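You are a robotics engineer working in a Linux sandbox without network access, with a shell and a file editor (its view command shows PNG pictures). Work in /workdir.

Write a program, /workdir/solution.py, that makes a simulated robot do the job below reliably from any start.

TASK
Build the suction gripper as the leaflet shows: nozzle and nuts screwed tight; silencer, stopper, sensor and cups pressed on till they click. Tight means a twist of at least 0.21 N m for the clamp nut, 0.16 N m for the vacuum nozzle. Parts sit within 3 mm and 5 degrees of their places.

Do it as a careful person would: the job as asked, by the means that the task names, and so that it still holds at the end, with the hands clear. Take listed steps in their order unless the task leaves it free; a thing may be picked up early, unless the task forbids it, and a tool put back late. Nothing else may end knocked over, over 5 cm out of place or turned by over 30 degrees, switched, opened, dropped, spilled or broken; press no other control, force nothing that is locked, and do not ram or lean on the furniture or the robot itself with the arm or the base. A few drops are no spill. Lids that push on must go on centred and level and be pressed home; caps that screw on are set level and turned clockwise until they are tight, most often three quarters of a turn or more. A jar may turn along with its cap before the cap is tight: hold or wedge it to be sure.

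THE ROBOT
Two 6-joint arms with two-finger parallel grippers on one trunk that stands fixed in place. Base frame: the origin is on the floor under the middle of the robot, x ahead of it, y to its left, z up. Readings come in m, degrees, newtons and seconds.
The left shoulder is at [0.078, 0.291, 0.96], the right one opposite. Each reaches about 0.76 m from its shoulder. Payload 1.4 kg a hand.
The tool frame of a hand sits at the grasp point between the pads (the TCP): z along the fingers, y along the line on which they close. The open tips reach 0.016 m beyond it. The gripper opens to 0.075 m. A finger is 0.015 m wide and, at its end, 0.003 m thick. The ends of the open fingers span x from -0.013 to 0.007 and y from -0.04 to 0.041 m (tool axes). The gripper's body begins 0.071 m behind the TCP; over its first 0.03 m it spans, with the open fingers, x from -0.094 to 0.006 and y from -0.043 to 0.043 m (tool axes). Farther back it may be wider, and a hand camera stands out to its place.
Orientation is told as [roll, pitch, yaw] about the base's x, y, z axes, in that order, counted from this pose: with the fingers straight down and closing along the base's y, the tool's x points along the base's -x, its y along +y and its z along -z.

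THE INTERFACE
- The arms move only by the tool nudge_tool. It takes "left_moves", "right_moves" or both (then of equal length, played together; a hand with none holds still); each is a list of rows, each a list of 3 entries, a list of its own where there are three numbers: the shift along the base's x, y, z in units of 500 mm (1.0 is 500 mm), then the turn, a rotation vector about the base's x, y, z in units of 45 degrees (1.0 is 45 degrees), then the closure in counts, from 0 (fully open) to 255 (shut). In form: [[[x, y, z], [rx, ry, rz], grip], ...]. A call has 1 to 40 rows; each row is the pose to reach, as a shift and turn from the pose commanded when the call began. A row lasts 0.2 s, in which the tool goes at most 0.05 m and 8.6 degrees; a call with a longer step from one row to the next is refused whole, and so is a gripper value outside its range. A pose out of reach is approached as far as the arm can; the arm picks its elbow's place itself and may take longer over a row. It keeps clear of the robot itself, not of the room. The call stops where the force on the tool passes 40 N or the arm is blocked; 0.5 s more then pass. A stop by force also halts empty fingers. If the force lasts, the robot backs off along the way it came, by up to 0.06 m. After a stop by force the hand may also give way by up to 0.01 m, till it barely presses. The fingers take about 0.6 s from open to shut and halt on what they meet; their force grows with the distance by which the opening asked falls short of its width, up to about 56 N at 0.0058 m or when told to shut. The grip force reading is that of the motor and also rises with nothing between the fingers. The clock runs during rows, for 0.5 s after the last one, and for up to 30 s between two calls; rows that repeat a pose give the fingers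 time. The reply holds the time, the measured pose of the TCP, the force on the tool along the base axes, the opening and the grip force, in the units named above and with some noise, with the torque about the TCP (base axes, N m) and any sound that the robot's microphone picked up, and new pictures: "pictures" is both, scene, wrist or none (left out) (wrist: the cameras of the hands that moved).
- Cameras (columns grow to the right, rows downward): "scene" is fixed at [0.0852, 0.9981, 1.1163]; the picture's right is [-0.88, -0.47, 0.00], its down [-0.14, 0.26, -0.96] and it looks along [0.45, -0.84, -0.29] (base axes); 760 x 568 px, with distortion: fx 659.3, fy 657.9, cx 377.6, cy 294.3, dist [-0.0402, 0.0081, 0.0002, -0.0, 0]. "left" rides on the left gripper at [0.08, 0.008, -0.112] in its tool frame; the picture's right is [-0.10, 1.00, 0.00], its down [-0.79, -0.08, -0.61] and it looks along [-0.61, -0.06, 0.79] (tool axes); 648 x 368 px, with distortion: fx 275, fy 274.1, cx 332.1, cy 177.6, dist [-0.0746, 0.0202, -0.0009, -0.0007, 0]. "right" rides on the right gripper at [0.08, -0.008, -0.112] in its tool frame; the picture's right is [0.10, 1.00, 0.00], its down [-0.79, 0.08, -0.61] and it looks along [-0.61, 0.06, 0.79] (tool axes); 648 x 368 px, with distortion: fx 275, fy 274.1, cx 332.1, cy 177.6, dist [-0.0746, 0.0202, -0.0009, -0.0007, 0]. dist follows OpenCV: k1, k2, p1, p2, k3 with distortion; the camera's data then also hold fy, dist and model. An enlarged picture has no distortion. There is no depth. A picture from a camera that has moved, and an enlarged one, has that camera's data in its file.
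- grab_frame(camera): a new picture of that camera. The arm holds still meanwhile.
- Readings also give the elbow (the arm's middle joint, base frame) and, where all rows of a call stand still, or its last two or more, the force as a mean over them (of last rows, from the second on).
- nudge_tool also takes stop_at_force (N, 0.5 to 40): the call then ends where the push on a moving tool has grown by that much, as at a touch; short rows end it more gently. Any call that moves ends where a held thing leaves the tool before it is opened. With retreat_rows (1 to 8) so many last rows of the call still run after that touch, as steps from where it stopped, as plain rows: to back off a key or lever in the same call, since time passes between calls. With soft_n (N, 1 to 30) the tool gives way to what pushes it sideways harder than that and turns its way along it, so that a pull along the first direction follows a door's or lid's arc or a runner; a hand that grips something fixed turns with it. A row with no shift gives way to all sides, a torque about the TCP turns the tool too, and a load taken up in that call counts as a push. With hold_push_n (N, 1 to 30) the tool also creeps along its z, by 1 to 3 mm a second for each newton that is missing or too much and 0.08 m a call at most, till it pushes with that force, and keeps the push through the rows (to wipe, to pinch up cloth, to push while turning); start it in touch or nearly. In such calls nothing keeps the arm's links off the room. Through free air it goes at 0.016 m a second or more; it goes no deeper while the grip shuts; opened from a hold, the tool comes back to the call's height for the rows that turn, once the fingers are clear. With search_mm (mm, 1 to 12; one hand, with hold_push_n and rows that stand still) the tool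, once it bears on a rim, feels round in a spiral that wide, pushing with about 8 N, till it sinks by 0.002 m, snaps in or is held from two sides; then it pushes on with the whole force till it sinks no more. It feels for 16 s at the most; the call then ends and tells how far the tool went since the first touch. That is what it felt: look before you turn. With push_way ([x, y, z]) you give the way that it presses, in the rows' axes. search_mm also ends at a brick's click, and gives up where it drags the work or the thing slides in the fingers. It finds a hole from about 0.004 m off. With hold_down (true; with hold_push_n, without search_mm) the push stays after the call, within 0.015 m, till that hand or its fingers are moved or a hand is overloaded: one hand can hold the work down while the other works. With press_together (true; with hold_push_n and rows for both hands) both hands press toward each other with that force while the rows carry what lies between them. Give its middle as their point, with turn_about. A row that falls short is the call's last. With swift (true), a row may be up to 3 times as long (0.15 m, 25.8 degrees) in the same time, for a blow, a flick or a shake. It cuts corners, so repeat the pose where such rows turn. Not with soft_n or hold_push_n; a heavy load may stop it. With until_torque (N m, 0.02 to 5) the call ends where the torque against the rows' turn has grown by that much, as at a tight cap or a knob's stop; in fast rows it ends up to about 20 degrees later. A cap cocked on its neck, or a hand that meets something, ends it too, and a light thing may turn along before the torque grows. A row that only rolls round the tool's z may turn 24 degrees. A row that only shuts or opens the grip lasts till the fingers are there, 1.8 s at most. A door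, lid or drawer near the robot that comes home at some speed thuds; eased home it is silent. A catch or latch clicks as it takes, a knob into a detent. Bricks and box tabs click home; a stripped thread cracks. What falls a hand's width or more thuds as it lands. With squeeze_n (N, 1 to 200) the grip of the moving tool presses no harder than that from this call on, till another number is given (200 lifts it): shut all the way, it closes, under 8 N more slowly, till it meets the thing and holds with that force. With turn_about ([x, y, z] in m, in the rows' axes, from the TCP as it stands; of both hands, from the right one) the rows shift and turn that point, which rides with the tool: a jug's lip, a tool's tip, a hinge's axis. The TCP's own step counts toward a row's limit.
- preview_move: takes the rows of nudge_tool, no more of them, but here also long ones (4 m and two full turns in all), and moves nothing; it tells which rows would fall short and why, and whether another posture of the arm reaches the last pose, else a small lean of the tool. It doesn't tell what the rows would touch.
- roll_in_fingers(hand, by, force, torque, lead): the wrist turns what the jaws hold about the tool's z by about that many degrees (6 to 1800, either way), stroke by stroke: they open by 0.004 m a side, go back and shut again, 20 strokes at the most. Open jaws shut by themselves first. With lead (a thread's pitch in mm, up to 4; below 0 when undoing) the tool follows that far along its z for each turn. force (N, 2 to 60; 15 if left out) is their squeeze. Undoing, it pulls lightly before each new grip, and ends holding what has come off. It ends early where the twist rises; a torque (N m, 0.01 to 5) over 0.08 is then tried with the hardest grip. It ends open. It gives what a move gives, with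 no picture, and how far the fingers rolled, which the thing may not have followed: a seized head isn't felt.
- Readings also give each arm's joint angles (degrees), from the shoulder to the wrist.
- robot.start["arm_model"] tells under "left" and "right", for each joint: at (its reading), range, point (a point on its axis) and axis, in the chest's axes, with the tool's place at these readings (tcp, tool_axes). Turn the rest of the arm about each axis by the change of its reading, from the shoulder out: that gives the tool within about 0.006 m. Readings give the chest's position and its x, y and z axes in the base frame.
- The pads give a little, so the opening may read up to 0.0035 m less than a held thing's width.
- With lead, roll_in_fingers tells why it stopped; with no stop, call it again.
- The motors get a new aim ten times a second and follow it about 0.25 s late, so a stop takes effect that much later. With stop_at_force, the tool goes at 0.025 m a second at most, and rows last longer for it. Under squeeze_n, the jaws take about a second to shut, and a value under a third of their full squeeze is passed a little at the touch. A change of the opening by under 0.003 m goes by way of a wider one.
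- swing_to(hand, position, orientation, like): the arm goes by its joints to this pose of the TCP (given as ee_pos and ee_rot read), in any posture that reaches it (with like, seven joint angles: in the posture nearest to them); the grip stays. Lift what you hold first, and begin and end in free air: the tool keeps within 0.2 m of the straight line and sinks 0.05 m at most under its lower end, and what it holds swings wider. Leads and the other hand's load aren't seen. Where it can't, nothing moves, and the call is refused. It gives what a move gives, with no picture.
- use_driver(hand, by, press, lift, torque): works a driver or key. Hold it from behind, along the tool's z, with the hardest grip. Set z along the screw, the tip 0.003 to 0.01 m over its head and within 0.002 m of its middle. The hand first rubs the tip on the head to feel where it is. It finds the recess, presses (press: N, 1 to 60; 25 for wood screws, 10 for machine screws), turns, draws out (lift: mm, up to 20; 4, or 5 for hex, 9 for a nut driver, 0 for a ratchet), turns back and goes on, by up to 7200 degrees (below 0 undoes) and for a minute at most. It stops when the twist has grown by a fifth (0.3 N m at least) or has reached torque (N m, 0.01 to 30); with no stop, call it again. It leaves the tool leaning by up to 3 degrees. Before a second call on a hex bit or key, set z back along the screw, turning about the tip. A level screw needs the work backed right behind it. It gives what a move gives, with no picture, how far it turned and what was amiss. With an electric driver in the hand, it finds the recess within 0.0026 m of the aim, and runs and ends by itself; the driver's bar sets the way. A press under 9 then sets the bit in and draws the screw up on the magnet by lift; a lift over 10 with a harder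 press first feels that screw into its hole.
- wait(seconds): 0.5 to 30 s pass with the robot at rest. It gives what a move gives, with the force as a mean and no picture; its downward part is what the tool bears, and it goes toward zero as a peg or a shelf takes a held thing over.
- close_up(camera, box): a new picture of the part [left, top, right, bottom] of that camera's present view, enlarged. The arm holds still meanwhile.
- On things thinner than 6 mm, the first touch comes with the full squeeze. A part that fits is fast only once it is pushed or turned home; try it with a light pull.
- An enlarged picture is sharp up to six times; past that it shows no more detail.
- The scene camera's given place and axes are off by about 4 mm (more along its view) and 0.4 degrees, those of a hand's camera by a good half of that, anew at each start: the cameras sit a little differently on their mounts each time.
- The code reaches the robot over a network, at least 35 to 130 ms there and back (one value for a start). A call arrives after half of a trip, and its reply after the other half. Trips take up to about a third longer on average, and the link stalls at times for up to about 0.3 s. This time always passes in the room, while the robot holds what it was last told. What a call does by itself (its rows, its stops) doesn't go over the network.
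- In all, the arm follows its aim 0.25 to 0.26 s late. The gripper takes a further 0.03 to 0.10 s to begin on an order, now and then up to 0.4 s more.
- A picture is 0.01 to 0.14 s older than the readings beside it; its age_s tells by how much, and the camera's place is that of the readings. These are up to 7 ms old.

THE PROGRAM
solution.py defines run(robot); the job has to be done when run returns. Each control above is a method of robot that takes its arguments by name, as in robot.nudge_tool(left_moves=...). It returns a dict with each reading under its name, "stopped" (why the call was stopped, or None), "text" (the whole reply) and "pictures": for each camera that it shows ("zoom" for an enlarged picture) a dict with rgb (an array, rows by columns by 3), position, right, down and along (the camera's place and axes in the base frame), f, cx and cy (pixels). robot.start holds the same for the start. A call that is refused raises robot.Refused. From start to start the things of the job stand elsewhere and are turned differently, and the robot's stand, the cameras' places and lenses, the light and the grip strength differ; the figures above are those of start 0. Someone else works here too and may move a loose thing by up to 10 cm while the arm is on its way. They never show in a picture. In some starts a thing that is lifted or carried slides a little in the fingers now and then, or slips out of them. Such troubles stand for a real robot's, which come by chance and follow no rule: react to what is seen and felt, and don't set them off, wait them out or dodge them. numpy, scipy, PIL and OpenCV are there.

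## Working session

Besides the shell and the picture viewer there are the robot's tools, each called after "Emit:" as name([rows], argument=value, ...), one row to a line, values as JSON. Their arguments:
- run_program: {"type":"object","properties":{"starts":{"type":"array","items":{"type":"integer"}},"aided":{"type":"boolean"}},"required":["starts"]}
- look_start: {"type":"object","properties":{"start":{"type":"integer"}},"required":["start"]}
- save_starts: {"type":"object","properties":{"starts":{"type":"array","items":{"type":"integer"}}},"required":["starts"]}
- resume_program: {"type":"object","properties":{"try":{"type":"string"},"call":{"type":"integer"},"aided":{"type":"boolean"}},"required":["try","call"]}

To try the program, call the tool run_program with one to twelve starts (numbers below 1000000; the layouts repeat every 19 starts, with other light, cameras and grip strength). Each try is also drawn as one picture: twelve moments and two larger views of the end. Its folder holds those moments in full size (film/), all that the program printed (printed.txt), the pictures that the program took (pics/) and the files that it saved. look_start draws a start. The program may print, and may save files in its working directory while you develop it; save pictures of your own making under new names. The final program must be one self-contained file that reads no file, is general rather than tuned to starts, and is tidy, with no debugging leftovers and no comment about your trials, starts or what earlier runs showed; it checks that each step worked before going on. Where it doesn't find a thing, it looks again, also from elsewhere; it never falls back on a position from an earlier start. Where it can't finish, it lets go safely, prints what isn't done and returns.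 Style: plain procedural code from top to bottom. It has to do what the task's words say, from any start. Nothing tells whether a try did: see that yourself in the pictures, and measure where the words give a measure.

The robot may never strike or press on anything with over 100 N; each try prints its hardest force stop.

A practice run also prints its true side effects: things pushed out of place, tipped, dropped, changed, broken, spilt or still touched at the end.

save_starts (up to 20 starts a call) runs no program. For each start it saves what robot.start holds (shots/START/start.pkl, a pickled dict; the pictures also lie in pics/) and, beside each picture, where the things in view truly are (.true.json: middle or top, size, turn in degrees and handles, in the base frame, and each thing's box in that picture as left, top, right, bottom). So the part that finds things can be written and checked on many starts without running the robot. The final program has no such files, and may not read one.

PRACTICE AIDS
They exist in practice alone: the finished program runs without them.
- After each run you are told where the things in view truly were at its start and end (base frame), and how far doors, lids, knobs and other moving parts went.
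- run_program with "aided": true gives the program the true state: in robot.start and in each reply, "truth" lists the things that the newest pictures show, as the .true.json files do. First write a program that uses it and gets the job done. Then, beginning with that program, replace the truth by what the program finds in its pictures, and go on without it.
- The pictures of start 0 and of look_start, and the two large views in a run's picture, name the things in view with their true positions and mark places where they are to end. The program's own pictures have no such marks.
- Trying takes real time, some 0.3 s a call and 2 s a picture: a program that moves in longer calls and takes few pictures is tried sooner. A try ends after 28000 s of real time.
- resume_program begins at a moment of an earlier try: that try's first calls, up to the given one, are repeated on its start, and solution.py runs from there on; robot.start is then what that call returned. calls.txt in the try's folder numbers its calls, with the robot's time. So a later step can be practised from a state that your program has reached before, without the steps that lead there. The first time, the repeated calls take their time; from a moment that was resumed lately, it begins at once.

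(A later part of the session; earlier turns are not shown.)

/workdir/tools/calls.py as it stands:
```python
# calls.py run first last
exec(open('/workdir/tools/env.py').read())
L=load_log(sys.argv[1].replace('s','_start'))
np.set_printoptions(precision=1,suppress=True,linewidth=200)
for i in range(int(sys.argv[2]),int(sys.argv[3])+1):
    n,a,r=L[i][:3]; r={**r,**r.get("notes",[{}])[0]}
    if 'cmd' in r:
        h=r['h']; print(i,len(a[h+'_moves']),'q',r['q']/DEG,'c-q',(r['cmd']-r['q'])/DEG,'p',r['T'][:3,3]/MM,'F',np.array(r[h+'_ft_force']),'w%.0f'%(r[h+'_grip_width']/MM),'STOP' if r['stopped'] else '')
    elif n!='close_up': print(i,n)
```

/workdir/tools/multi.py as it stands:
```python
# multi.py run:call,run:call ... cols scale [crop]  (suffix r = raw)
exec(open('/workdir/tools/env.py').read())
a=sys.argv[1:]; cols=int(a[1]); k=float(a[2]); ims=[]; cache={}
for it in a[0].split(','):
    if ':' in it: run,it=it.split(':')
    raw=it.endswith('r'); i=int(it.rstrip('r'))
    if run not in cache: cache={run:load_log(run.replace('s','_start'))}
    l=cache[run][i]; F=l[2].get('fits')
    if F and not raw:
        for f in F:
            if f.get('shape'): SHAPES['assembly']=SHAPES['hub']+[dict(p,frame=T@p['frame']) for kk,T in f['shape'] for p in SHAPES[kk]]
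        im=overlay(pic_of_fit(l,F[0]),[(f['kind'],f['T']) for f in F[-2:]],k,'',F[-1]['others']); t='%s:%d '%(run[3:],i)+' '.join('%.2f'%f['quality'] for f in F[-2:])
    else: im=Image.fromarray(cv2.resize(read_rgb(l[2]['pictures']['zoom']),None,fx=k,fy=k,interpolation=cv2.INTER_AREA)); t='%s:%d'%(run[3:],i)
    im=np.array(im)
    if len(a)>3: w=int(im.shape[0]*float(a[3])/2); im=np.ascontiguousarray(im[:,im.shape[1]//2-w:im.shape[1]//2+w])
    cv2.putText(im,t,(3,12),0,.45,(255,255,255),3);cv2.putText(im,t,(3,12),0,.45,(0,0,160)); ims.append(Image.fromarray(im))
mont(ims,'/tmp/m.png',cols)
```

```bash
cd /workdir && sed -n 505,660p runs/032_start94/trace.txt | grep -v "stand \[\|checkpoint" | cut -c1-130; grep "stopper" runs/032_start94/trace.txt | head -4
```

```text
1418 2669s   press 4 [ 0.53 -0.04 -0.41 -0.05 -0.2   0.16]
1419 2670s heard snap
1419 2670s   press 8 [ 0.61 -0.21 -1.49 -0.08 -0.29  0.15]
1425 2678s   seen assembly 0.84 [-0.26 -1.53 -0.12  0.02  0.01 -0.19]
1426 2678s   inspect silencer 0.59 [ 0.27  0.3   0.05 -0.02  0.    0.  ]
1427 2684s pick stopper [ 0.32 -0.22  0.74] {'hand': 'left', 'lean': 28, 'rank': 0} 3.4
1430 2689s   sounded 0.88 -1.8 -0.9 sag 5.2
1430 2689s   seen stopper 0.86 [ 7.43 -3.24 -0.18 -0.24 -0.01  0.02]
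1430 2689s TROUBLE the stopper lies differently than planned
1431 2691s pick stopper [ 0.33 -0.22  0.74] {'hand': 'left', 'lean': 28, 'rank': 0} 3.4
1434 2694s   seen stopper 0.87 [ 0.79 -0.03 -0.05 -0.26 -0.04  0.01]
1436 2697s   sounded 0.89 -0.3 -0.1 sag 5.1
1436 2697s   seen stopper 0.86 [ 0.06  0.08 -0.34 -0.32  0.03  0.23]
1438 2700s   sounded 0.69 -0.0 -0.0 sag 5.0
1438 2700s   seen stopper 0.65 [ 0.06 -0.48  0.61 -0.28  0.05  0.15]
1441 2705s   width 16.6 [ 0.55 -0.3   1.71 -0.51 -0.22 -0.02]
1444 2710s   seen assembly 0.84 [ 0.07  0.78 -0.04 -0.03  0.04  0.16]
1445 2710s   in hand 0.70 [ 0.29 -0.01 -0.6  -0.1  -1.04  0.21]
1448 2720s   in hand 0.00 [ 0.  0.  0.  0. -0.  0.]
1448 2720s TROUBLE the stopper sits badly between the fingers
1454 2731s   in hand 0.75 [ 0.12  0.05 -0.29 -0.03 -0.29  0.06]
1461 2742s   seen stopper 0.87 [ 2.53 -4.54 -0.06 -0.27 -0.03  0.08]
1462 2743s pick stopper [ 0.33 -0.22  0.74] {'hand': 'left', 'lean': 28, 'rank': 0} 4.1
1465 2747s   seen stopper 0.83 [-0.97  1.21 -0.11 -0.22 -0.03  0.03]
1467 2750s   seen stopper 0.87 [ 0.96 -0.49 -0.3  -0.31  0.05  0.28]
1469 2752s   seen stopper 0.83 [ 0.63  0.45  0.19 -0.28  0.05  0.15]
1471 2755s   width 16.3 [-0.4   1.11  1.26  0.19  0.57  0.11]
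1474 2760s   seen assembly 0.85 [ 0.29 -0.08  0.08 -0.03  0.01  0.07]
1475 2760s   in hand 0.67 [-0.56 -0.1  -0.56  0.19 -0.78 -0.39]
1478 2769s   in hand 0.44 [ 0.04 -0.04 -0.02  0.08  0.07 -0.17]
1478 2769s TROUBLE the stopper sits badly between the fingers
1484 2780s   in hand 0.75 [ 0.21 -0.01 -0.39  0.05 -0.2  -0.11]
1491 2792s   seen stopper 0.84 [ 0.02 -1.42  0.11 -0.24 -0.03 -0.02]
1492 2794s pick stopper [ 0.34 -0.23  0.74] {'hand': 'left', 'lean': 28, 'rank': 0} 4.3
1495 2797s   seen stopper 0.82 [-0.7  -0.38  0.09 -0.23  0.01 -0.05]
1497 2799s   seen stopper 0.88 [-0.77 -0.62 -0.33 -0.31  0.06  0.22]
1499 2802s   seen stopper 0.85 [ 0.21  0.21 -0.11 -0.3   0.1   0.02]
1502 2806s   width 16.3 [ 0.5  -0.03 -0.28  0.46  0.82  0.05]
1505 2812s   seen assembly 0.84 [-0.2   0.73  0.11 -0.02  0.03  0.07]
1506 2812s   in hand 0.67 [-1.06 -0.12 -0.46  0.28 -1.01 -0.55]
1509 2821s   in hand 0.00 [-0.  0.  0.  0.  0.  0.]
1509 2821s TROUBLE the stopper sits badly between the fingers
1515 2832s   in hand 0.75 [ 0.13  0.01 -0.25  0.02 -0.17 -0.05]
1522 2843s   seen stopper 0.83 [ 1.57 -4.57  0.73 -0.26 -0.04 -0.12]
1523 2845s bring stopper to [ 0.24 -0.1 ] yaw 40 tilt 0 cost 2.3
1523 2845s pick stopper [ 0.34 -0.23  0.74] {'hand': 'right', 'lean': 0, 'rank': 0} 0.6
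1528 2864s   sounded 0.94 -1.8 -0.7 sag -1.7
1528 2864s   seen stopper 0.94 [-7.84  3.28  0.3  -0.04 -0.01  0.1 ]
1528 2864s TROUBLE the stopper lies differently than planned
1529 2866s pick stopper [ 0.33 -0.23  0.74] {'hand': 'left', 'lean': 28, 'rank': 0} 3.8
1534 2877s   sounded 0.88 -0.9 -0.2 sag 5.0
1534 2877s   seen stopper 0.88 [ 7.35 -2.61 -0.72 -0.23 -0.01  0.04]
1536 2880s   sounded 0.90 0.0 0.0 sag 4.9
1536 2880s   seen stopper 0.84 [-0.27 -0.4  -0.08 -0.29  0.07  0.1 ]
1538 2883s   seen stopper 0.70 [-0.12 -0.48  0.33 -0.29  0.06  0.1 ]
1540 2886s   width 16.6 [ 0.45  0.52 -1.42 -0.56 -0.03 -0.1 ]
1543 2892s   seen assembly 0.84 [-0.21 -1.08 -0.28 -0.02  0.04 -0.29]
1544 2892s   in hand 0.65 [ 0.44 -0.17 -1.09  0.14 -0.57 -0.29]
1547 2900s   in hand 0.00 [ 0.  0. -0.  0.  0.  0.]
1547 2900s TROUBLE the stopper sits badly between the fingers
1553 2912s   in hand 0.68 [ 0.44  0.05 -0.77  0.   -0.24 -0.01]
1560 2923s   seen stopper 0.82 [ 0.76 -1.38 -0.2  -0.24  0.01  0.08]
1561 2924s bring stopper to [ 0.24 -0.1 ] yaw 40 tilt 0 cost 2.3
1561 2924s pick stopper [ 0.34 -0.23  0.74] {'hand': 'right', 'lean': 0, 'rank': 0} 0.6
1566 2942s   seen stopper 0.92 [-7.15  2.72  0.68 -0.04  0.01  0.05]
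1568 2945s   sounded 0.90 0.2 0.1 sag -1.5
1568 2945s   seen stopper 0.89 [-0.42  0.57  0.44 -0.06  0.06  0.1 ]
1568 2945s TROUBLE the stopper lies differently than planned
1571 2951s pick stopper [ 0.33 -0.23  0.74] {'hand': 'left', 'lean': 28, 'rank': 0} 4.3
1576 2963s   seen stopper 0.87 [ 7.87 -3.24 -1.23 -0.23 -0.01 -0.01]
1576 2963s TROUBLE the stopper lies differently than planned
1577 2964s bring stopper to [ 0.24 -0.1 ] yaw 40 tilt 0 cost 2.3
1577 2964s pick stopper [ 0.34 -0.23  0.74] {'hand': 'right', 'lean': 0, 'rank': 0} 0.6
1582 2983s   seen stopper 0.94 [-7.68  3.55  0.83 -0.05  0.    0.02]
1582 2983s TROUBLE the stopper lies differently than planned
1583 2985s pick stopper [ 0.33 -0.23  0.74] {'hand': 'left', 'lean': 28, 'rank': 0} 4.2
1588 2996s   seen stopper 0.87 [ 7.76 -4.57 -0.69 -0.26  0.03 -0.01]
1588 2996s TROUBLE the stopper lies differently than planned
1589 2998s bring stopper to [ 0.24 -0.1 ] yaw 40 tilt 0 cost 2.3
1589 2998s pick stopper [ 0.34 -0.23  0.74] {'hand': 'right', 'lean': 0, 'rank': 0} 0.6
1594 3017s   seen stopper 0.95 [-7.94  3.87  0.65 -0.06  0.01  0.06]
1594 3017s TROUBLE the stopper lies differently than planned
1595 3018s pick stopper [ 0.33 -0.23  0.74] {'hand': 'left', 'lean': 28, 'rank': 0} 4.4
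1600 3030s   seen stopper 0.84 [ 7.76 -3.67 -0.59 -0.22 -0.03  0.02]
1600 3030s TROUBLE the stopper lies differently than planned
1601 3031s bring stopper to [ 0.24 -0.1 ] yaw 40 tilt 0 cost 2.3
1601 3031s pick stopper [ 0.34 -0.23  0.74] {'hand': 'right', 'lean': 0, 'rank': 0} 0.6
1606 3050s   seen stopper 0.94 [-7.14  3.05  0.56 -0.04  0.01  0.04]
1608 3053s   seen stopper 0.88 [-0.44  1.3   0.56 -0.04  0.07  0.09]
1608 3053s TROUBLE the stopper lies differently than planned
1611 3059s pick stopper [ 0.33 -0.23  0.74] {'hand': 'left', 'lean': 28, 'rank': 0} 4.2
1616 3070s   seen stopper 0.86 [ 7.09 -3.83 -1.19 -0.24  0.01 -0.03]
1616 3070s TROUBLE the stopper lies differently than planned
1617 3071s bring stopper to [ 0.24 -0.1 ] yaw 40 tilt 0 cost 2.3
1617 3071s pick stopper [ 0.34 -0.23  0.74] {'hand': 'right', 'lean': 0, 'rank': 0} 0.6
1622 3090s   seen stopper 0.93 [-6.76  2.9   0.65 -0.03  0.01  0.05]
1624 3092s   seen stopper 0.88 [-0.21  0.44  0.52 -0.05  0.07  0.1 ]
1626 3096s   width 16.3 [-0.31  0.14  0.67  0.09 -0.    0.08]
1628 3099s   in hand 0.75 [ 0.08  0.17 -0.14 -0.18 -0.06  0.  ]
1635 3110s   seen stopper 0.77 [-1.81  1.12 -0.09  0.02 -0.    0.05]
1635 3110s pick stopper [ 0.24 -0.1   0.74] {'hand': 'left', 'lean': 0, 'rank': 0} 0.6
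1640 3122s   seen stopper 0.83 [ 6.14 -5.43 -0.31 -0.15  0.02 -0.02]
1640 3122s TROUBLE the stopper lies differently than planned
1641 3124s pick stopper [ 0.24 -0.1   0.74] {'hand': 'left', 'lean': 0, 'rank': 0} 0.6
1644 3127s   seen stopper 0.87 [-0.89 -0.79 -0.08 -0.18  0.1  -0.05]
1646 3130s   sounded 0.78 0.7 0.1 sag 4.1
1646 3130s   seen stopper 0.75 [-0.29 -0.3  -0.05 -0.25 -0.01 -0.18]
1649 3135s   width 16.3 [ 0.12 -0.52 -0.68 -0.39 -0.11  0.05]
1651 3139s   seen assembly 0.84 [ 0.23  0.72  0.01 -0.03  0.05  0.18]
1652 3139s   in hand 0.78 [-0.2  -0.09 -0.32  0.06 -0.62  0.  ]
1655 3148s   in hand 0.72 [ 0.17  0.01 -0.17  0.01  0.13  0.  ]
1656 3148s   aim 0.70 [ 0.13  0.89  0.05 -0.02  0.01  0.02]
1662 3156s   aim 0.73 [ 0.11 -0.41  0.06 -0.01 -0.01 -0.06]
1662 3156s   from [0. 0. 0.]
1662 3156s   at [ 2.21 -0.52 13.49 -0.39 -0.02  0.19]
1663 3159s   at [-0.57 -0.21  1.46 -0.11  1.02  0.17]
1663 3159s   at [-0.57 -0.21  1.46 -0.11  1.02  0.17]
1664 3161s   at [ 0.42 -0.28  0.63 -0.28 -0.16  0.09]
1664 3161s   at [ 0.42 -0.28  0.63 -0.28 -0.16  0.09]
1664 3161s   at [ 0.42 -0.28  0.63 -0.28 -0.16  0.09]
1664 3161s   at [ 0.42 -0.28  0.63 -0.28 -0.16  0.09]
1665 3162s   press 4 [ 0.57 -0.02  0.22 -0.36 -0.18  0.17]
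1666 3163s   press 8 [ 0.29 -0.51 -0.57 -0.32 -0.07  0.13]
1667 3164s heard snap
1667 3164s   press 11 [ 0.08 -0.31 -1.94 -0.35  0.03  0.15]
93 211s patches stopper [0.51]
96 220s   try stopper [ 0.32 -0.22  0.76] 0.93 
1427 2684s pick stopper [ 0.32 -0.22  0.74] {'hand': 'left', 'lean': 28, 'rank': 0} 3.4
1430 2689s   seen stopper 0.86 [ 7.43 -3.24 -0.18 -0.24 -0.01  0.02]
```

```bash
cd /workdir && sed -n 650,680p runs/032_start126/trace.txt | cut -c1-220; echo; sed -n 84,92p runs/032_start127/trace.txt | cut -c1-130;  sed -n 128,160p runs/032_start127/trace.txt | cut -c1-200
```

```text
1594 3044s   seen cup 0.91 [ 0.62  0.17  0.01 -0.08  0.22 10.14]
1596 3047s   width 38.6 [ 0.69 -0.72  0.17 -0.01 -0.31 -0.05]
1599 3053s   in hand 0.89 [-0.25  0.2   0.14  0.01  0.11 -0.  ]
1606 3063s   sounded 0.86 -0.5 -0.2 sag 1.1
1606 3063s   seen cup 0.83 [-0.5   1.04 -0.16  0.1  -0.07  0.1 ]
1606 3063s pick cup [0.34 0.1  0.74] {'hand': 'left', 'lean': 14, 'rank': 0} 2.0
1611 3075s   sounded 0.88 0.3 0.0 sag 0.3
1611 3075s   seen cup 0.86 [-1.64 -2.68  0.4  -0.06 -0.06 -0.04]
1613 3078s   sounded 0.88 0.1 0.0 sag 0.4
1613 3078s   seen cup 0.88 [-0.64 -0.16 -0.2  -0.14 -0.07 -0.08]
1617 3085s   width 38.4 [ 0.05 -0.06  0.37 -0.65  0.43  0.08]
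1619 3088s   seen assembly 0.82 [ 0.87 -0.35  0.13  0.06 -0.02 -0.1 ]
1620 3088s   inspect long 0.54 [ 0.16  0.16  0.47  0.01 -0.02  0.  ]
1621 3088s   in hand 0.92 [ 0.29  0.53 -0.08 -0.61 -0.35  0.16]
1624 3099s   in hand 0.90 [ 0.07  0.05 -0.09 -0.06 -0.01  0.02]
1625 3099s   aim 0.68 [ 5.58  0.42  0.08  0.02 -0.01 -0.31]
1641 3120s   aim 0.61 [ 4.41  1.89  0.08  0.   -0.02 -0.02]
1647 3129s TROUBLE the left arm was stopped: stopped in row 4 (left hand): the force on the tool passed its limit at 40 N (the readings are from after the stop); the commanded pose is now the measured one
1654 3142s   in hand 0.92 [-0.41 -0.13 -0.04  0.24 -1.12 -0.03]
1661 3152s   seen cup 0.87 [-1.24 -0.61  0.2  -0.1  -0.07 -0.02]
1661 3152s stand [0.47 0.29] -99 cost 0.6 []
1662 3154s == checkpoint 16
1662 3154s pick cup [0.34 0.1  0.74] {'hand': 'left', 'lean': 21, 'rank': 0} 2.7
1665 3157s   seen cup 0.87 [-0.06 -0.01 -0.14 -0.11 -0.08 -0.09]
1667 3160s   seen cup 0.89 [-0.53  0.8  -0.17 -0.16  0.01 -0.02]
1674 3170s   width 38.5 [-0.37  0.8   0.72 -0.16  0.3   0.08]
1676 3174s   seen assembly 0.82 [-9.78 -3.   -0.5   0.06  0.03  0.34]
1677 3174s   inspect long 0.55 [ 0.04  0.18  0.57  0.01 -0.01  0.07]
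1678 3174s   in hand 0.96 [-0.09 -0.21 -0.3   0.44 -0.13 -0.16]
1681 3184s   in hand 0.95 [ 0.1   0.03 -0.18 -0.04 -0.02  0.02]
1682 3184s   aim 0.71 [ 2.64 -0.71  0.04  0.02  0.   -0.42]

200 437s pick long [0.77 0.41 0.74] {'hand': 'left', 'lean': 44, 'rank': 2} 7.0
203 448s   sounded 0.77 -0.3 -0.2 sag -0.9
203 448s   seen long 0.77 [-0.88 -0.3   1.19  0.1   0.06  0.06]
205 452s   seen long 0.18 [-1.78  8.18 -1.73 -0.01  0.01 -0.12]
207 455s   sounded 0.85 -1.5 -0.6 sag -1.0
207 455s   seen long 0.85 [55.54 34.8  -0.08  0.15 -0.05  2.09]
208 459s TROUBLE the long lies differently than planned
210 463s stand [0.45 0.24] -88 cost 0.0 []
210 463s bring long to [0.46 0.12] yaw -100 tilt 0 cost 25.3
278 611s   in hand 0.82 [ 0.09 -0.16  0.02  0.21  0.03  0.13]
285 622s   seen long 0.82 [-0.79 -4.58 -0.28 -0.1   0.    0.28]
287 627s   sounded 0.84 0.1 0.1 sag -5.0
287 627s   seen nozzle 0.83 [-5.7  -0.62  0.16 -0.08 -0.   -0.01]
287 627s bring nozzle to [ 0.44 -0.52] yaw -20 tilt 0 cost 12.3
287 627s pick nozzle [ 0.72 -0.33  0.74] {'hand': 'right', 'lean': 46, 'rank': 0} 5.3
290 637s   sounded 0.83 1.5 0.6 sag -5.4
290 637s   seen nozzle 0.81 [-0.27  0.96  0.34 -0.03  0.04  0.  ]
292 640s   sounded 0.82 0.1 0.0 sag -5.3
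292 640s   seen nozzle 0.81 [ 0.74  0.61 -0.52 -0.09  0.07 -0.  ]
294 643s   sounded 0.87 0.5 0.1 sag -5.2
294 643s   seen nozzle 0.85 [-0.26  0.31 -0.19 -0.11  0.11 -0.27]
297 648s   width 26.4 [-1.03 -0.62  0.15  0.53  0.32  0.25]
298 650s TROUBLE the right arm was stopped: stopped in row 9 (right hand): the held thing left the tool; the commanded pose is now the measured one
307 666s patches nozzle [0.64 0.54 0.51 0.51 0.51 0.5  0.44 0.43 0.43 0.39 0.39 0.38]
309 670s   try nozzle [ 0.73 -0.32  0.76] 0.77 tilt 91
309 670s stand [0.45 0.24] -88 cost 0.0 []
309 670s bring nozzle to [ 0.44 -0.55] yaw -40 tilt 91 cost 21.5
309 670s pick nozzle [ 0.73 -0.33  0.75] {'hand': 'right', 'lean': 54, 'rank': 2.0} 8.3
312 687s   seen nozzle 0.86 [ 0.23 -1.29  0.51 -2.01  0.99 -2.67]
314 690s   seen nozzle 0.77 [-2.17  2.53  0.48  1.85 -1.11  1.78]
316 693s   seen nozzle 0.60 [-0.69 -2.48 -0.89 -0.04  0.03 -0.79]
319 698s   width 33.3 [ 0.41  1.6   0.93 -0.42 -0.17 -0.08]
322 704s   in hand 0.78 [ 0.64  0.08 -0.37 -0.28  0.01  0.44]
329 715s   seen nozzle 0.85 [-1.72 -1.63  2.61  0.03  0.04  1.03]
330 716s == checkpoint 1
330 716s bring nozzle to [0.44 0.06] yaw 120 tilt 0 cost 19.8
330 716s pick nozzle [ 0.43 -0.55  0.76] {'hand': 'right', 'lean': 48, 'rank': 0} 5.4
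333 728s   seen nozzle 0.84 [ 0.8   0.24 -1.74  0.3   0.4  -0.19]
335 731s   seen nozzle 0.82 [-1.53  2.24  1.23  0.48  0.6   0.12]
338 736s   width 26.2 [-0.23 -1.17  0.92  0.25  0.01  0.13]
341 743s   in hand 0.89 [ 0.35  0.02  0.53 -0.03 -0.13 -0.1 ]
348 754s   sounded 0.92 0.1 0.0 sag 1.1
```

```bash
cd /workdir && python3 tools/multi.py 032s94:1448r,1448,1478,032s126:1619,1625,1641,1676,1682 4 0.5; python3 tools/calls.py 032s126 1622 1648 | cut -c1-150
```

```text
1622 12 q [ 9.4 59.5 45.4 57.1  5.6 19.7] c-q [-0.  -0.8 -0.7  0.1  0.1  0.4] p [567.4 412.8 842.1] F [-4.2  0.  -1.8] w38 
1623 8 q [ 9.3 63.9 40.2 59.7  5.7 19.9] c-q [-0.  -1.4  1.2 -1.1  0.1  0.2] p [569.1 412.7 826.3] F [8.4 0.7 0.8] w38 
1626 4 q [ 9.3 65.8 36.4 60.3  5.6 19.9] c-q [-0.  -1.   0.8 -0.3  0.1 -0. ] p [578.2 414.3 827.1] F [-6.4 -1.2 -1.3] w38 
1627 4 q [ 9.3 65.9 35.2 61.1  5.6 19.9] c-q [ 0.1 -0.7  1.4 -0.7 -0.  -0. ] p [579.8 414.6 832.2] F [ 0.7  1.2 -0.1] w38 
1628 4 q [ 9.4 66.4 33.1 61.9  5.6 19.9] c-q [-0.1 -0.7  2.5 -0.7  0.  -0. ] p [583.6 416.5 837.6] F [-4.5 -0.9 -0.2] w38 
1629 4 q [ 9.2 68.  32.4 63.2  5.8 19.9] c-q [ 0.  -1.5  1.4 -0.9 -0.2 -0. ] p [577.5 414.1 825.6] F [12.7  2.   1. ] w38 
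1630 4 q [ 9.3 66.7 31.7 63.3  5.6 19.9] c-q [-0.   0.5  0.8 -0.2 -0.  -0. ] p [582.5 415.2 840.9] F [-12.5  -2.3  -1. ] w38 
1631 4 q [ 9.3 67.  32.3 63.1  5.5 19.9] c-q [ 0.   0.1  0.3  0.  -0.  -0. ] p [580.2 414.4 834.8] F [-8.9 -1.7 -1.4] w38 
1632 4 q [ 9.3 67.7 33.  63.1  5.4 19.9] c-q [ 0.  -0.7 -0.2 -0.1  0.1 -0. ] p [576.3 413.1 825.5] F [9.1 1.3 0.7] w38 
1633 4 q [ 9.2 66.9 32.8 62.6  5.6 19.9] c-q [ 0.2 -0.1  0.3  0.1 -0.1 -0.1] p [580.7 413.6 833.3] F [-9.5 -0.9 -1.5] w38 
1634 4 q [ 9.2 67.6 32.1 63.6  5.7 19.9] c-q [ 0.  -0.8  1.2 -1.   0.1 -0. ] p [577.8 413.4 830.4] F [4.4 0.9 1.9] w38 
1635 4 q [ 9.2 67.7 31.1 63.9  5.7 19.9] c-q [ 0.  -0.4  1.2 -0.6  0.  -0. ] p [580.2 414.1 834.4] F [5.1 0.4 1.3] w38 
1636 4 q [ 9.2 67.8 31.9 63.7  5.7 19.9] c-q [ 0.1 -0.2 -0.3  0.1 -0.1 -0. ] p [577.8 413.4 829.5] F [-4.  -0.2 -0.7] w38 
1637 4 q [ 9.3 68.1 32.2 63.5  5.6 19.9] c-q [-0.  -0.7 -0.1 -0.1  0.1 -0. ] p [576.8 413.6 825.8] F [-1.9 -0.3 -1.4] w38 
1638 4 q [ 9.3 68.1 32.2 63.5  5.7 19.9] c-q [ 0.  -0.8  0.2 -0.2 -0.1 -0. ] p [577.  413.9 825.8] F [12.5  1.8  1.3] w38 
1639 4 q [ 9.2 66.8 31.6 63.2  5.6 19.9] c-q [ 0.1  0.5  0.7  0.1 -0.1 -0. ] p [583.3 414.5 840.2] F [-13.1  -2.5  -0.3] w38 
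1640 4 q [ 9.3 67.7 31.4 63.6  5.6 19.9] c-q [-0.1 -0.5  1.1 -0.4  0.1 -0. ] p [580.3 415.  832.9] F [5.6 0.6 0.8] w38 
1642 4 q [ 9.3 69.4 29.8 62.7  5.6 19.9] c-q [ 0.1 -1.6  1.6  0.2 -0.  -0. ] p [586.4 416.3 825.7] F [12.8  2.2  1.3] w38 
1643 4 q [ 9.3 68.  28.6 64.4  5.6 19.6] c-q [ 0.   0.7  0.9 -0.3 -0.   0.1] p [586.7 416.6 843. ] F [-11.   -1.7  -0.8] w38 
1644 4 q [ 9.3 68.9 28.7 64.3  5.6 19.7] c-q [ 0.  -0.1  0.6 -0.1 -0.  -0. ] p [585.1 416.2 835. ] F [-8.2 -1.3 -1.1] w38 
1645 4 q [ 9.3 70.8 26.6 65.5  5.6 19.7] c-q [ 0.1 -1.9  2.5 -1.2  0.  -0. ] p [583.3 415.6 826.7] F [10.6  1.1  0.8] w38 
1646 4 q [ 9.3 70.3 26.4 66.5  5.7 19.7] c-q [ 0.  -0.2  0.4 -0.7 -0.1 -0. ] p [581.2 415.3 831.9] F [2.2 0.6 0.6] w38 
1647 4 q [ 9.3 71.6 27.2 67.7  5.6 19.7] c-q [ 0.  -1.5 -0.4 -2.   0.1 -0. ] p [570.5 412.5 817.4] F [11.9  1.1  0.8] w38 STOP
1648 2 q [ 9.3 70.3 27.8 66.6  5.6 19.7] c-q [ 0.   1.3 -0.6  1.1 -0.   0. ] p [576.  413.9 826.2] F [1.6 0.5 0.2] w38 
```

View /tmp/m.png

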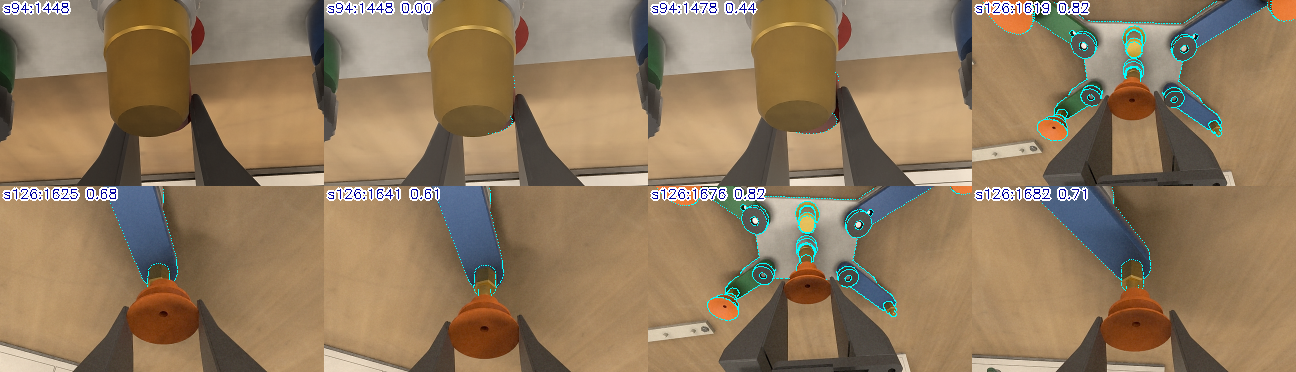

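```bash
cd /workdir && cat src/90_assembly.py
```

```text
# ---------------------------------------------------------------- the leaflet's steps

def new_step(kind, x, y, z, yaw, depth, host=0):
    """A part's seat (mm, degrees) on the part of the host step, and how far it goes on from the first touch."""
    return dict(kind=kind, seat=flat_pose(x * MM, y * MM, z * MM, yaw * DEG), depth=depth * MM, host=host, part=None, done=False)


ARM_KINDS = ("long", "long", "short", "short")
STEPS = ([new_step("hub", 0, 0, 0, 0, 0), new_step("nozzle", 0, 0, PLATE, 0, 11)]
         + [new_step(kind, x, y, PLATE, yaw, 26.3) for kind, (x, y, yaw) in zip(ARM_KINDS, STUDS)]
         + [new_step("nut", x, y, PLATE + ARM_THICK, 0, 11.5) for x, y, _ in STUDS]
         + [new_step("silencer", 0, 0, PLATE + 26, 0, 6.5), new_step("stopper", 0, RING_Y, 2, 0, 9), new_step("sensor", 0, -RING_Y, 2, 0, 9)]
         + [new_step("cup", POST[kind], 0, 30, 0, 8, host=2 + k) for k, kind in enumerate(ARM_KINDS)])
TIGHT = {"nozzle": 0.16, "nut": 0.21}
PRESSED = ("silencer", "stopper", "sensor", "cup")
# How high a threaded part rests before it is turned, and how far it goes down in a turn.
THREAD = {"nozzle": 6.2 * MM, "nut": 7.5 * MM}
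PITCH = {"nozzle": 1.5 * MM, "nut": 1.25 * MM}
OUTSPREAD = np.vstack([COARSE["hub"]] + [apply(step["seat"], COARSE[step["kind"]]) for step in STEPS[2:6]])


def host_of(step):
    return STEPS[step["host"]]["part"]


def seat_of(step):
    return host_of(step)["pose"] @ step["seat"]


def footprint(points, step=0.014):
    return points[np.unique(np.floor(points[:, :2] / step), axis=0, return_index=True)[1]]


def hub_way(goal):
    start = parts[0]["pose"]
    return np.array([nudged(start, difference(goal, start) * share) for share in np.linspace(0, 1, 11)])


def hub_strain(stands):
    """How far hub poses are from letting an upright hand work at every stud; zero where they do with room to spare."""
    strain = np.zeros(len(stands))
    for step in STEPS[1:6]:
        seats = stands @ step["seat"]
        stud, end = seats[:, :3, 3], (seats @ pose([POST.get(step["kind"], 0) * MM, 0, 0]))[:, :3, 3]
        strain += np.min([ramp(np.abs(stretch(hand, stud) - 0.35), 0.1, 0.125) for hand in HANDS], axis=0) ** 2
        strain += np.min([ramp(stretch(hand, end), 0.54, 0.6) for hand in HANDS], axis=0) ** 2
        strain += ramp(stud[:, 0], 0.31, 0.28) ** 2 + ramp(end[:, 0], 0.26, 0.22) ** 2
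        if step["kind"] in POST:
            rooms = [solve(hand, seats @ flat_pose(0.018, 0, 0.05, yaw) @ pinch(0))[1] for hand in HANDS for yaw in (0, np.pi)]
            strain += ramp(np.max(rooms, axis=0), 8 * DEG, 0) ** 2
    return strain


def choose_stand():
    """The pose for the hub that suits the work and is reached with the least shifting of it and of other parts."""
    here = parts[0]["pose"]
    places = here[:2, 3] + lattice(np.arange(-16, 8), np.arange(-16, 17)) * 0.02
    yaws = np.arange(-90, 91, 15) * DEG
    stands = flat_poses(places, yaw_of(here) + yaws)
    strain = hub_strain(stands)
    shift = norm(stands[:, :2, 3] - here[:2, 3]) + 0.06 * np.abs(np.tile(yaws, len(places)))
    cost = 5 * strain + 100 * (strain >= 1) + 6 * shift + 1.5 * (shift > MM)
    cost += 100 * (room_at(apply_each(stands, footprint(OUTSPREAD, 0.025))).min(1) < 0.012)
    best = (np.inf, here, [], apply(here, footprint(OUTSPREAD))[:, :2])
    for k in np.argsort(cost)[:900]:
        if cost[k] >= best[0]:
            break
        swept = apply_each(hub_way(stands[k]), footprint(COARSE["hub"]))
        area = np.vstack([*swept[1:], apply(stands[k], footprint(OUTSPREAD))])[:, :2]
        tree = cKDTree(area)
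        in_way = [part for part in loose() if tree.query(apply(part["pose"], COARSE[part["kind"]][::3])[:, :2])[0].min() < 0.022]
        total = cost[k] + len(in_way) + 100 * (room_at(swept[2:]).min() < 0.008)
        if total < best[0]:
            best = (total, stands[k], in_way, area)
    log("stand", best[1][:2, 3], "%.0f cost %.1f" % (yaw_of(best[1]) / DEG, best[0]), [part["kind"] for part in best[2]])  #dbg
    return best[1:]


def slide_hub(goal):
    """Takes the hub by its middle stud, or by the tight nozzle, and slides it as far toward the goal as one grip allows."""
    hub, way, tree, options = parts[0], hub_way(goal), obstacles(parts[0], *mounted()), []
    points = np.vstack([apply(inverse(hub["pose"]) @ part["pose"], FINE[part["kind"]]) for part in [hub] + mounted()])
    studs = cKDTree(apply(hub["pose"], points[(points[:, 2] > 0.014) & (norm(points[:, :2]) > 0.02)]))
    level, width = (0.023, 0.027) if STEPS[1]["part"] else (0.021, 0.01)
    for hand in HANDS:
        for lean in range(0, 50, 7):
            holds = pose(UP * level) @ TURNS @ pinch(lean)
            costs = effort(hand, way[:, None] @ holds, width + 0.014, tree)
            costs[0] += effort(hand, way[0] @ holds, width + 0.014, studs)
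            for hold, column in zip(holds, np.maximum.accumulate(costs).T):
                count = np.isfinite(column).sum()
                if count > 1:
                    cost = column[count - 1] + lean / 10 - 2 * count
                    options.append(dict(hand=hand, hold=inverse(hold), opening=width + 0.014, width=width, cost=cost, count=count))
    if not options:
        raise Trouble("no hand can take the hub")
    grasp = min(options, key=lambda option: option["cost"])
    hand = grasp["hand"]
    pick_up(hub, grasp)
    path = solve(hand, hub_way(goal)[:grasp["count"]] @ inverse(grasp["hold"]))[0]
    follow(hand, path, 0.3, free=False, push=-2)
    follow(hand, [2 * path[-1] - arms[hand]["joints"]], 0.2, free=False, push=-2)
    release_hub(hand)
    log("  slid", grasp["count"], mm(difference(hub["pose"], goal)))  #dbg


def release_hub(hand):
    T = tool_pose(hand) @ parts[0]["in hand"]
    let_go(hand, "loose", flat_pose(*T[:2, 3], BENCH, yaw_of(T)))
    look_over(hand, parts[0])


def set_up_hub():
    """Brings the hub within reach of upright hands and clears the room that the gripper will take."""
    for _ in range(6):
        goal, in_way, bench["reserved"] = choose_stand()
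        for part in sorted(in_way, key=lambda part: part["pose"][0, 3]):
            bring(part)
        if norm(difference(goal, parts[0]["pose"])) < 0.01:
            return
        slide_hub(goal)
    raise Trouble("the hub does not come to its place")


def approach(step, hand, hold, width, tree, lenient=False):
    """The easiest turn of a held part about its seat, and its cost."""
    turns = TURNS[:1] if step["kind"] in POST else TURNS
    poses = seat_of(step) @ turns @ inverse(hold)
    room = solve(hand, pose(UP * (step["depth"] + 0.008)) @ poses)[1] + 4 * DEG * lenient
    cost = effort(hand, pose(UP * 2 * MM) @ poses, width + 7 * MM, tree, lenient) + np.where(room > DEG, 4 * ramp(room, 14 * DEG, 0), np.inf)
    return turns[cost.argmin()], cost.min()


def fetch(steps):
    """Picks up a part for one of these like steps, after standing it somewhere handier if need be."""
    kind = steps[0]["kind"]
    for _ in range(6):
        if not loose(kind):
            parts[1:] = mounted()
            raise Trouble("no %s is to be seen" % kind)
        options = []
        for part in loose(kind):
            tree = obstacles(part)
            for grasp in grasps(part, EASY_LEANS) if upright(part["pose"]) else []:
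                if grasp["rank"] == 0 and solve(grasp["hand"], part["pose"] @ inverse(grasp["hold"]))[0][2] > EASY_ELBOW:
                    options += [(grasp["cost"] + approach(step, grasp["hand"], grasp["hold"], grasp["width"], tree)[1], step, part, grasp)
                                for step in steps]
        cost, step, part, grasp = min(options, key=lambda option: option[0], default=(np.inf, None, None, None))
        if np.isfinite(cost):
            pick_up(part, grasp)
            return step, grasp["hand"]
        step, part = min(((step, part) for step in steps for part in loose(kind)), key=lambda pair: norm((seat_of(pair[0]) - pair[1]["pose"])[:3, 3]))
        along, height, width, _ = GRIPS[kind][0]
        tree = obstacles(part)
        takers = [(hand, heading) for hand in HANDS for heading in (0, np.pi) for lean in (0, 14, 21)
                  if np.isfinite(approach(step, hand, inverse(flat_pose(along * MM, 0, height * MM, heading) @ pinch(lean)), width * MM, tree)[1])]
        if not takers:
            raise Trouble("no hand reaches the seat of the %s" % kind)
        bring(part, set(takers))
    raise Trouble("the %s can't be brought to hand" % kind)


def wiggle(hand, goal, point, radius, force):
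    """Stirs the tool about the goal while it bears down, so that a part which hangs on an edge slips on."""
    rows = []
    for k in range(19):
        swing = radius * np.sin(k * np.pi / 18) ** 0.5 * np.array([np.cos(k), np.sin(k), 0])
        q = solve(hand, nudged(goal, np.r_[swing, swing[1] * 3, -swing[0] * 3, radius * 8 * np.sin(k * np.pi / 6)]))[0]
        rows.append(q + lead(hand, q, 0) + force * bearing_down(hand, q, point))
    play(hand, rows)


def look_round_seat(hand, step, spread):
    """The hub's pose by a close look round a seat, and how well it fits."""
    hub = parts[0]
    picture = snap(hand, seat_of(step)[:3, 3], 0.11)
    found, quality = refine(picture, "assembly", hub["pose"], hub["pose"], spread, others=in_the_way(hand, hub), slack=3.5 * MM)
    show(picture, "assembly", found, quality, in_the_way(hand, hub))  #dbg
    log("  aim %.2f" % quality, mm(difference(found @ inverse(hub["pose"]) @ seat_of(step), seat_of(step))))  #dbg
    return found, quality


def aim_at(hand, step):
    """Sets right what little a seat's place may be off."""
    found, quality = look_round_seat(hand, step, [1.5 * MM, 1.5 * MM, 0.15 * MM, 0.1 * DEG, 0.1 * DEG, 0.4 * DEG])
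    if quality > 0.3:
        level = flat_pose(0, 0, 0, yaw_of(found))
        relocate(parts[0], shifted(level, ((found - level) @ inverse(parts[0]["pose"]) @ seat_of(step))[:3, 3]))


def is_on_thread(hand, step, reading):
    """The arm bends more than its motors read, so the camera helps to tell a nut that is down on the thread from one on the stud's end."""
    found, quality = look_round_seat(hand, step, [2 * MM, 2 * MM, 4 * MM, 0.5 * DEG, 0.5 * DEG, 0.5 * DEG])
    seen = look_at_load(hand) and quality > 0.3
    T = inverse(found @ step["seat"]) @ tool_pose(hand) @ arms[hand]["load"]["in hand"]
    log("  thread", T[:3, 3] / MM, "%.1f" % (np.arccos(T[2, 2]) / DEG))  #dbg
    return seen and norm(T[:2, 3]) < 4 * MM and (T[2, 3] + reading) / 2 < 7.9 * MM


def set_on(hand, step):
    """Lowers the held part onto its stud or into its hole as far as it goes, and presses it home if it is to click."""
    arm, kind, depth = arms[hand], step["kind"], step["depth"]
    part, rest, offset = arm["load"], THREAD.get(kind, MM), np.zeros(3)

    def goal(rise):
        return shifted(seat_of(step), UP * rise + offset) @ spin @ inverse(part["in hand"])

    def height():
        log("  at", mm(difference(tool_pose(hand) @ part["in hand"], seat_of(step) @ spin)))  #dbg
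        return (tool_pose(hand) @ part["in hand"] - seat_of(step))[2, 3] - offset[2]

    def check_grip():
        seen = look_at_load(hand)
        best, cost = approach(step, hand, part["in hand"], part["width"] - 2 * MM, obstacles(), lenient=True)
        if not seen or not np.isfinite(cost):
            raise Trouble("the %s sits badly between the fingers" % kind)
        return best

    def dip():
        """Only the shoulder moves for the last few millimetres, so that stiction can't throw the part off its way."""
        shoulder = np.eye(6)[1]
        for _ in range(2):
            aim_at(hand, step)
            way = jacobian(hand, arm["joints"], apply(goal(depth), point))[:3, 1]
            settle(hand, shifted(goal(depth), way / way[2] * 4.5 * MM), point, 0.25 * MM, 1.5 * MM, way=way)
        log("  from", offset / MM); height()  #dbg
        q = arm["joints"]
        play(hand, [q + shoulder * sunk * MM / -way[2] + lead(hand, q, shoulder) for sunk in (1, 2.5, 4, 5, 6, 7, 9, 11, 12)])

    spin = check_grip()
    travel(hand, above(hand, goal(depth), 0.025))
    for attempt in range(1, 10):
        glide(hand, goal(depth + 0.006), 0.25)
        check_grip()
        point = part["in hand"][:3, 3]
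        dip()
        early = np.clip(height() - depth, -7 * MM, 6 * MM)
        if early > -2 * MM:
            wiggle(hand, goal(depth - 0.003), point, 0.006, 4)
        if height() < depth - 2 * MM:
            glide(hand, goal(rest - 0.004), 0.15, free=False)
            for radius, force in ((0.004, 4), (0.006, 5), (0.008, 6)):
                if height() > max(rest, 2.3 * MM) and not clicked():
                    wiggle(hand, goal(rest), point, radius, force)
            reached = height()
            is_down = reached < rest + (3 if kind in PRESSED else 2) * MM or clicked()
            if is_down and (click_home(hand, goal(0)) if kind in PRESSED else kind in POST or is_on_thread(hand, step, reached)):
                return
            is_on_end = kind not in THREAD and reached > depth + early - 2.5 * MM
            early = early + MM if is_on_end else 0
        # The camera is least sure along its line of sight, and the height of the touch tells how far it was out.
        # Further tries also spread over a widening spiral.
        sight = tool_pose(hand)[:3, :3] @ (point - camera_seat(hand, arm["calibration"])[:3, 3])
        offset = sight / sight[2] * (offset[2] + early) + turn(UP * 2.4 * attempt)[0] * np.sqrt(attempt - 1) * 0.9 * MM
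        relax(hand)
    raise Trouble("the %s does not go on" % kind)


def clicked():
    return any("snap" in sound or "click" in sound for sound in sounds)


def click_home(hand, goal):
    part = arms[hand]["load"]
    for force in (4, 8, 11, 14, 18, 22, 26):
        if not clicked():
            press(hand, goal, part["in hand"][:3, 3], [force - 2, force, force])
            log("  press", force, mm(difference(tool_pose(hand), goal)))  #dbg
    return clicked()


def inspect(hand, step):
    """Measures a part that has been put on, from where the hub has just been observed: how high it sits, and an arm's turn."""
    part, kind, T = step["part"], step["kind"], step["part"]["pose"]
    picture = snap(hand, apply(T, middle_of(kind)), size_of(kind) + 0.03)
    prior = shifted(seat_of(step), UP * (T - seat_of(step))[2, 3])
    spread = [0.3 * MM, 0.3 * MM, (3 if kind in TIGHT else 0.3) * MM, 0.1 * DEG, 0.1 * DEG, 3 * DEG]
    found, quality = refine(picture, kind, T, prior, spread, others=in_the_way(hand, part), slack=4 * MM)
    show(picture, kind, found, quality, standing(part))  #dbg
    log("  inspect %s %.2f" % (kind, quality), mm(difference(found, seat_of(step))))  #dbg
    if quality > 0.3 and kind not in PRESSED:
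        relocate(part, found if kind in POST else shifted(prior, UP * (found - prior)[2, 3]))
    return quality > 0.3


def confirm(step):
    """Makes sure by sight that a part is on its seat."""
    hand = nearer_hand(seat_of(step)[:3, 3])
    look_over(hand, parts[0])
    for roll in (60, -60, None):
        if inspect(hand, step):
            return
        if roll:
            travel(hand, viewpoint(hand, seat_of(step)[:3, 3], 0.22, 0, roll))
            observe(hand, parts[0], 0.012)
    step["part"]["state"] = "lost"
    step.update(part=None, done=False)
    raise Trouble("the %s is not on its seat" % step["kind"])


def screw_tight(step):
    """Runs a nut down in quick, lightly gripped strokes until it is nearly home. Then turns it on bit by bit, bearing down
    so that the bench holds the hub, while the roll joint's lag behind its aim measures the twist."""
    part, kind = step["part"], step["kind"]
    _, level, width, _ = GRIPS[kind][0]
    hand = min(HANDS, key=lambda hand: abs(stretch(hand, seat_of(step)[:3, 3]) - 0.34))
    arm = arms[hand]

    def rise():
        return np.clip((part["pose"] - seat_of(step))[2, 3], 0, THREAD[kind])

    def at(angle):
        stud = seat_of(step)[:3, 3]
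        return flat_pose(*stud[:2], stud[2] + rise() + (level + 0.5) * MM, bearing(hand, stud) + angle * DEG) @ pinch(0)

    def arc(start, end):
        return solve(hand, np.array([at(angle) for angle in np.linspace(start, end, int(abs(end - start) / 8) + 2)[1:]]))[0]

    def look():
        if not (observe(hand, parts[0], 0.012) and inspect(hand, step)):
            raise Trouble("the %s is not where it was" % kind)

    def tighten():
        """One firm stroke. Gives the angle reached and whether the twist has stayed well over what is asked."""
        angle, twists, tight = 100, [0, 0], False
        set_grip(hand, 0)
        press(hand, at(angle), PAD, [5, 10, 15, 20])
        while angle > -98 and not tight:
            turn_by = 7 if max(twists[-2:]) < 0.16 and angle < 95 else 3
            q = arc(angle, angle - turn_by)[-1]
            play(hand, [q + lead(hand, q, 0) + 20 * bearing_down(hand, q, PAD)] * 2)
            twists.append((arm["joints"] - arm["command"] + lead(hand, q, -1))[5] * STIFFNESS[5])
            angle -= turn_by
            tight = min(twists[-2:]) > TIGHT[kind] + 0.16 or twists[-1] > 0.5
        log("  twists", np.array(twists[2:]))  #dbg
        relax(hand)
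        return angle, tight

    park(OTHER[hand])
    set_grip(hand, (width + 12) * MM)
    travel(hand, above(hand, at(100), 0.035))
    look()
    glide(hand, at(100), 0.3)
    rises = [np.inf, np.inf]
    for _ in range(22):
        look()
        rises.append(rise())
        settle(hand, at(100), PAD, 0.9 * MM, 1.3 * MM, 1.2 * DEG)
        free_turn = min(200, 360 * (min(rises) / PITCH[kind] - 0.6))
        if free_turn < 50 or rises[-3] - rises[-1] < 0.3 * MM:
            angle, tight = tighten()
        else:
            angle, tight = 100 - free_turn, False
            set_grip(hand, 0, 9)
            follow(hand, arc(100, angle), free=False, push=3 if rise() > THREAD[kind] - MM else 1)
        set_grip(hand, (width + 12) * MM)
        if tight and rise() < 2.2 * MM:
            relocate(part, seat_of(step))
            step["done"] = True
            return withdraw(hand)
        follow(hand, arc(angle, 100))
    raise Trouble("the %s does not come tight" % kind)


def mount(kind):
    """Does one of the open steps for this kind of part."""
    steps = [step for step in STEPS if step["kind"] == kind and not step["done"]]
    step = next((step for step in steps if step["part"]), None)
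    if step is None:
        step, hand = fetch(steps)
        look_over(hand, parts[0])
        if step["host"]:
            inspect(hand, STEPS[step["host"]])
        sounds.clear()
        try:
            set_on(hand, step)
        except Trouble:
            if not (kind in PRESSED and clicked()):
                raise
        step["part"] = arms[hand]["load"]
        let_go(hand, "mounted", shifted(seat_of(step), UP * THREAD.get(kind, 0)))
    confirm(step)
    if kind in TIGHT:
        screw_tight(step)
    step["done"] = True
```

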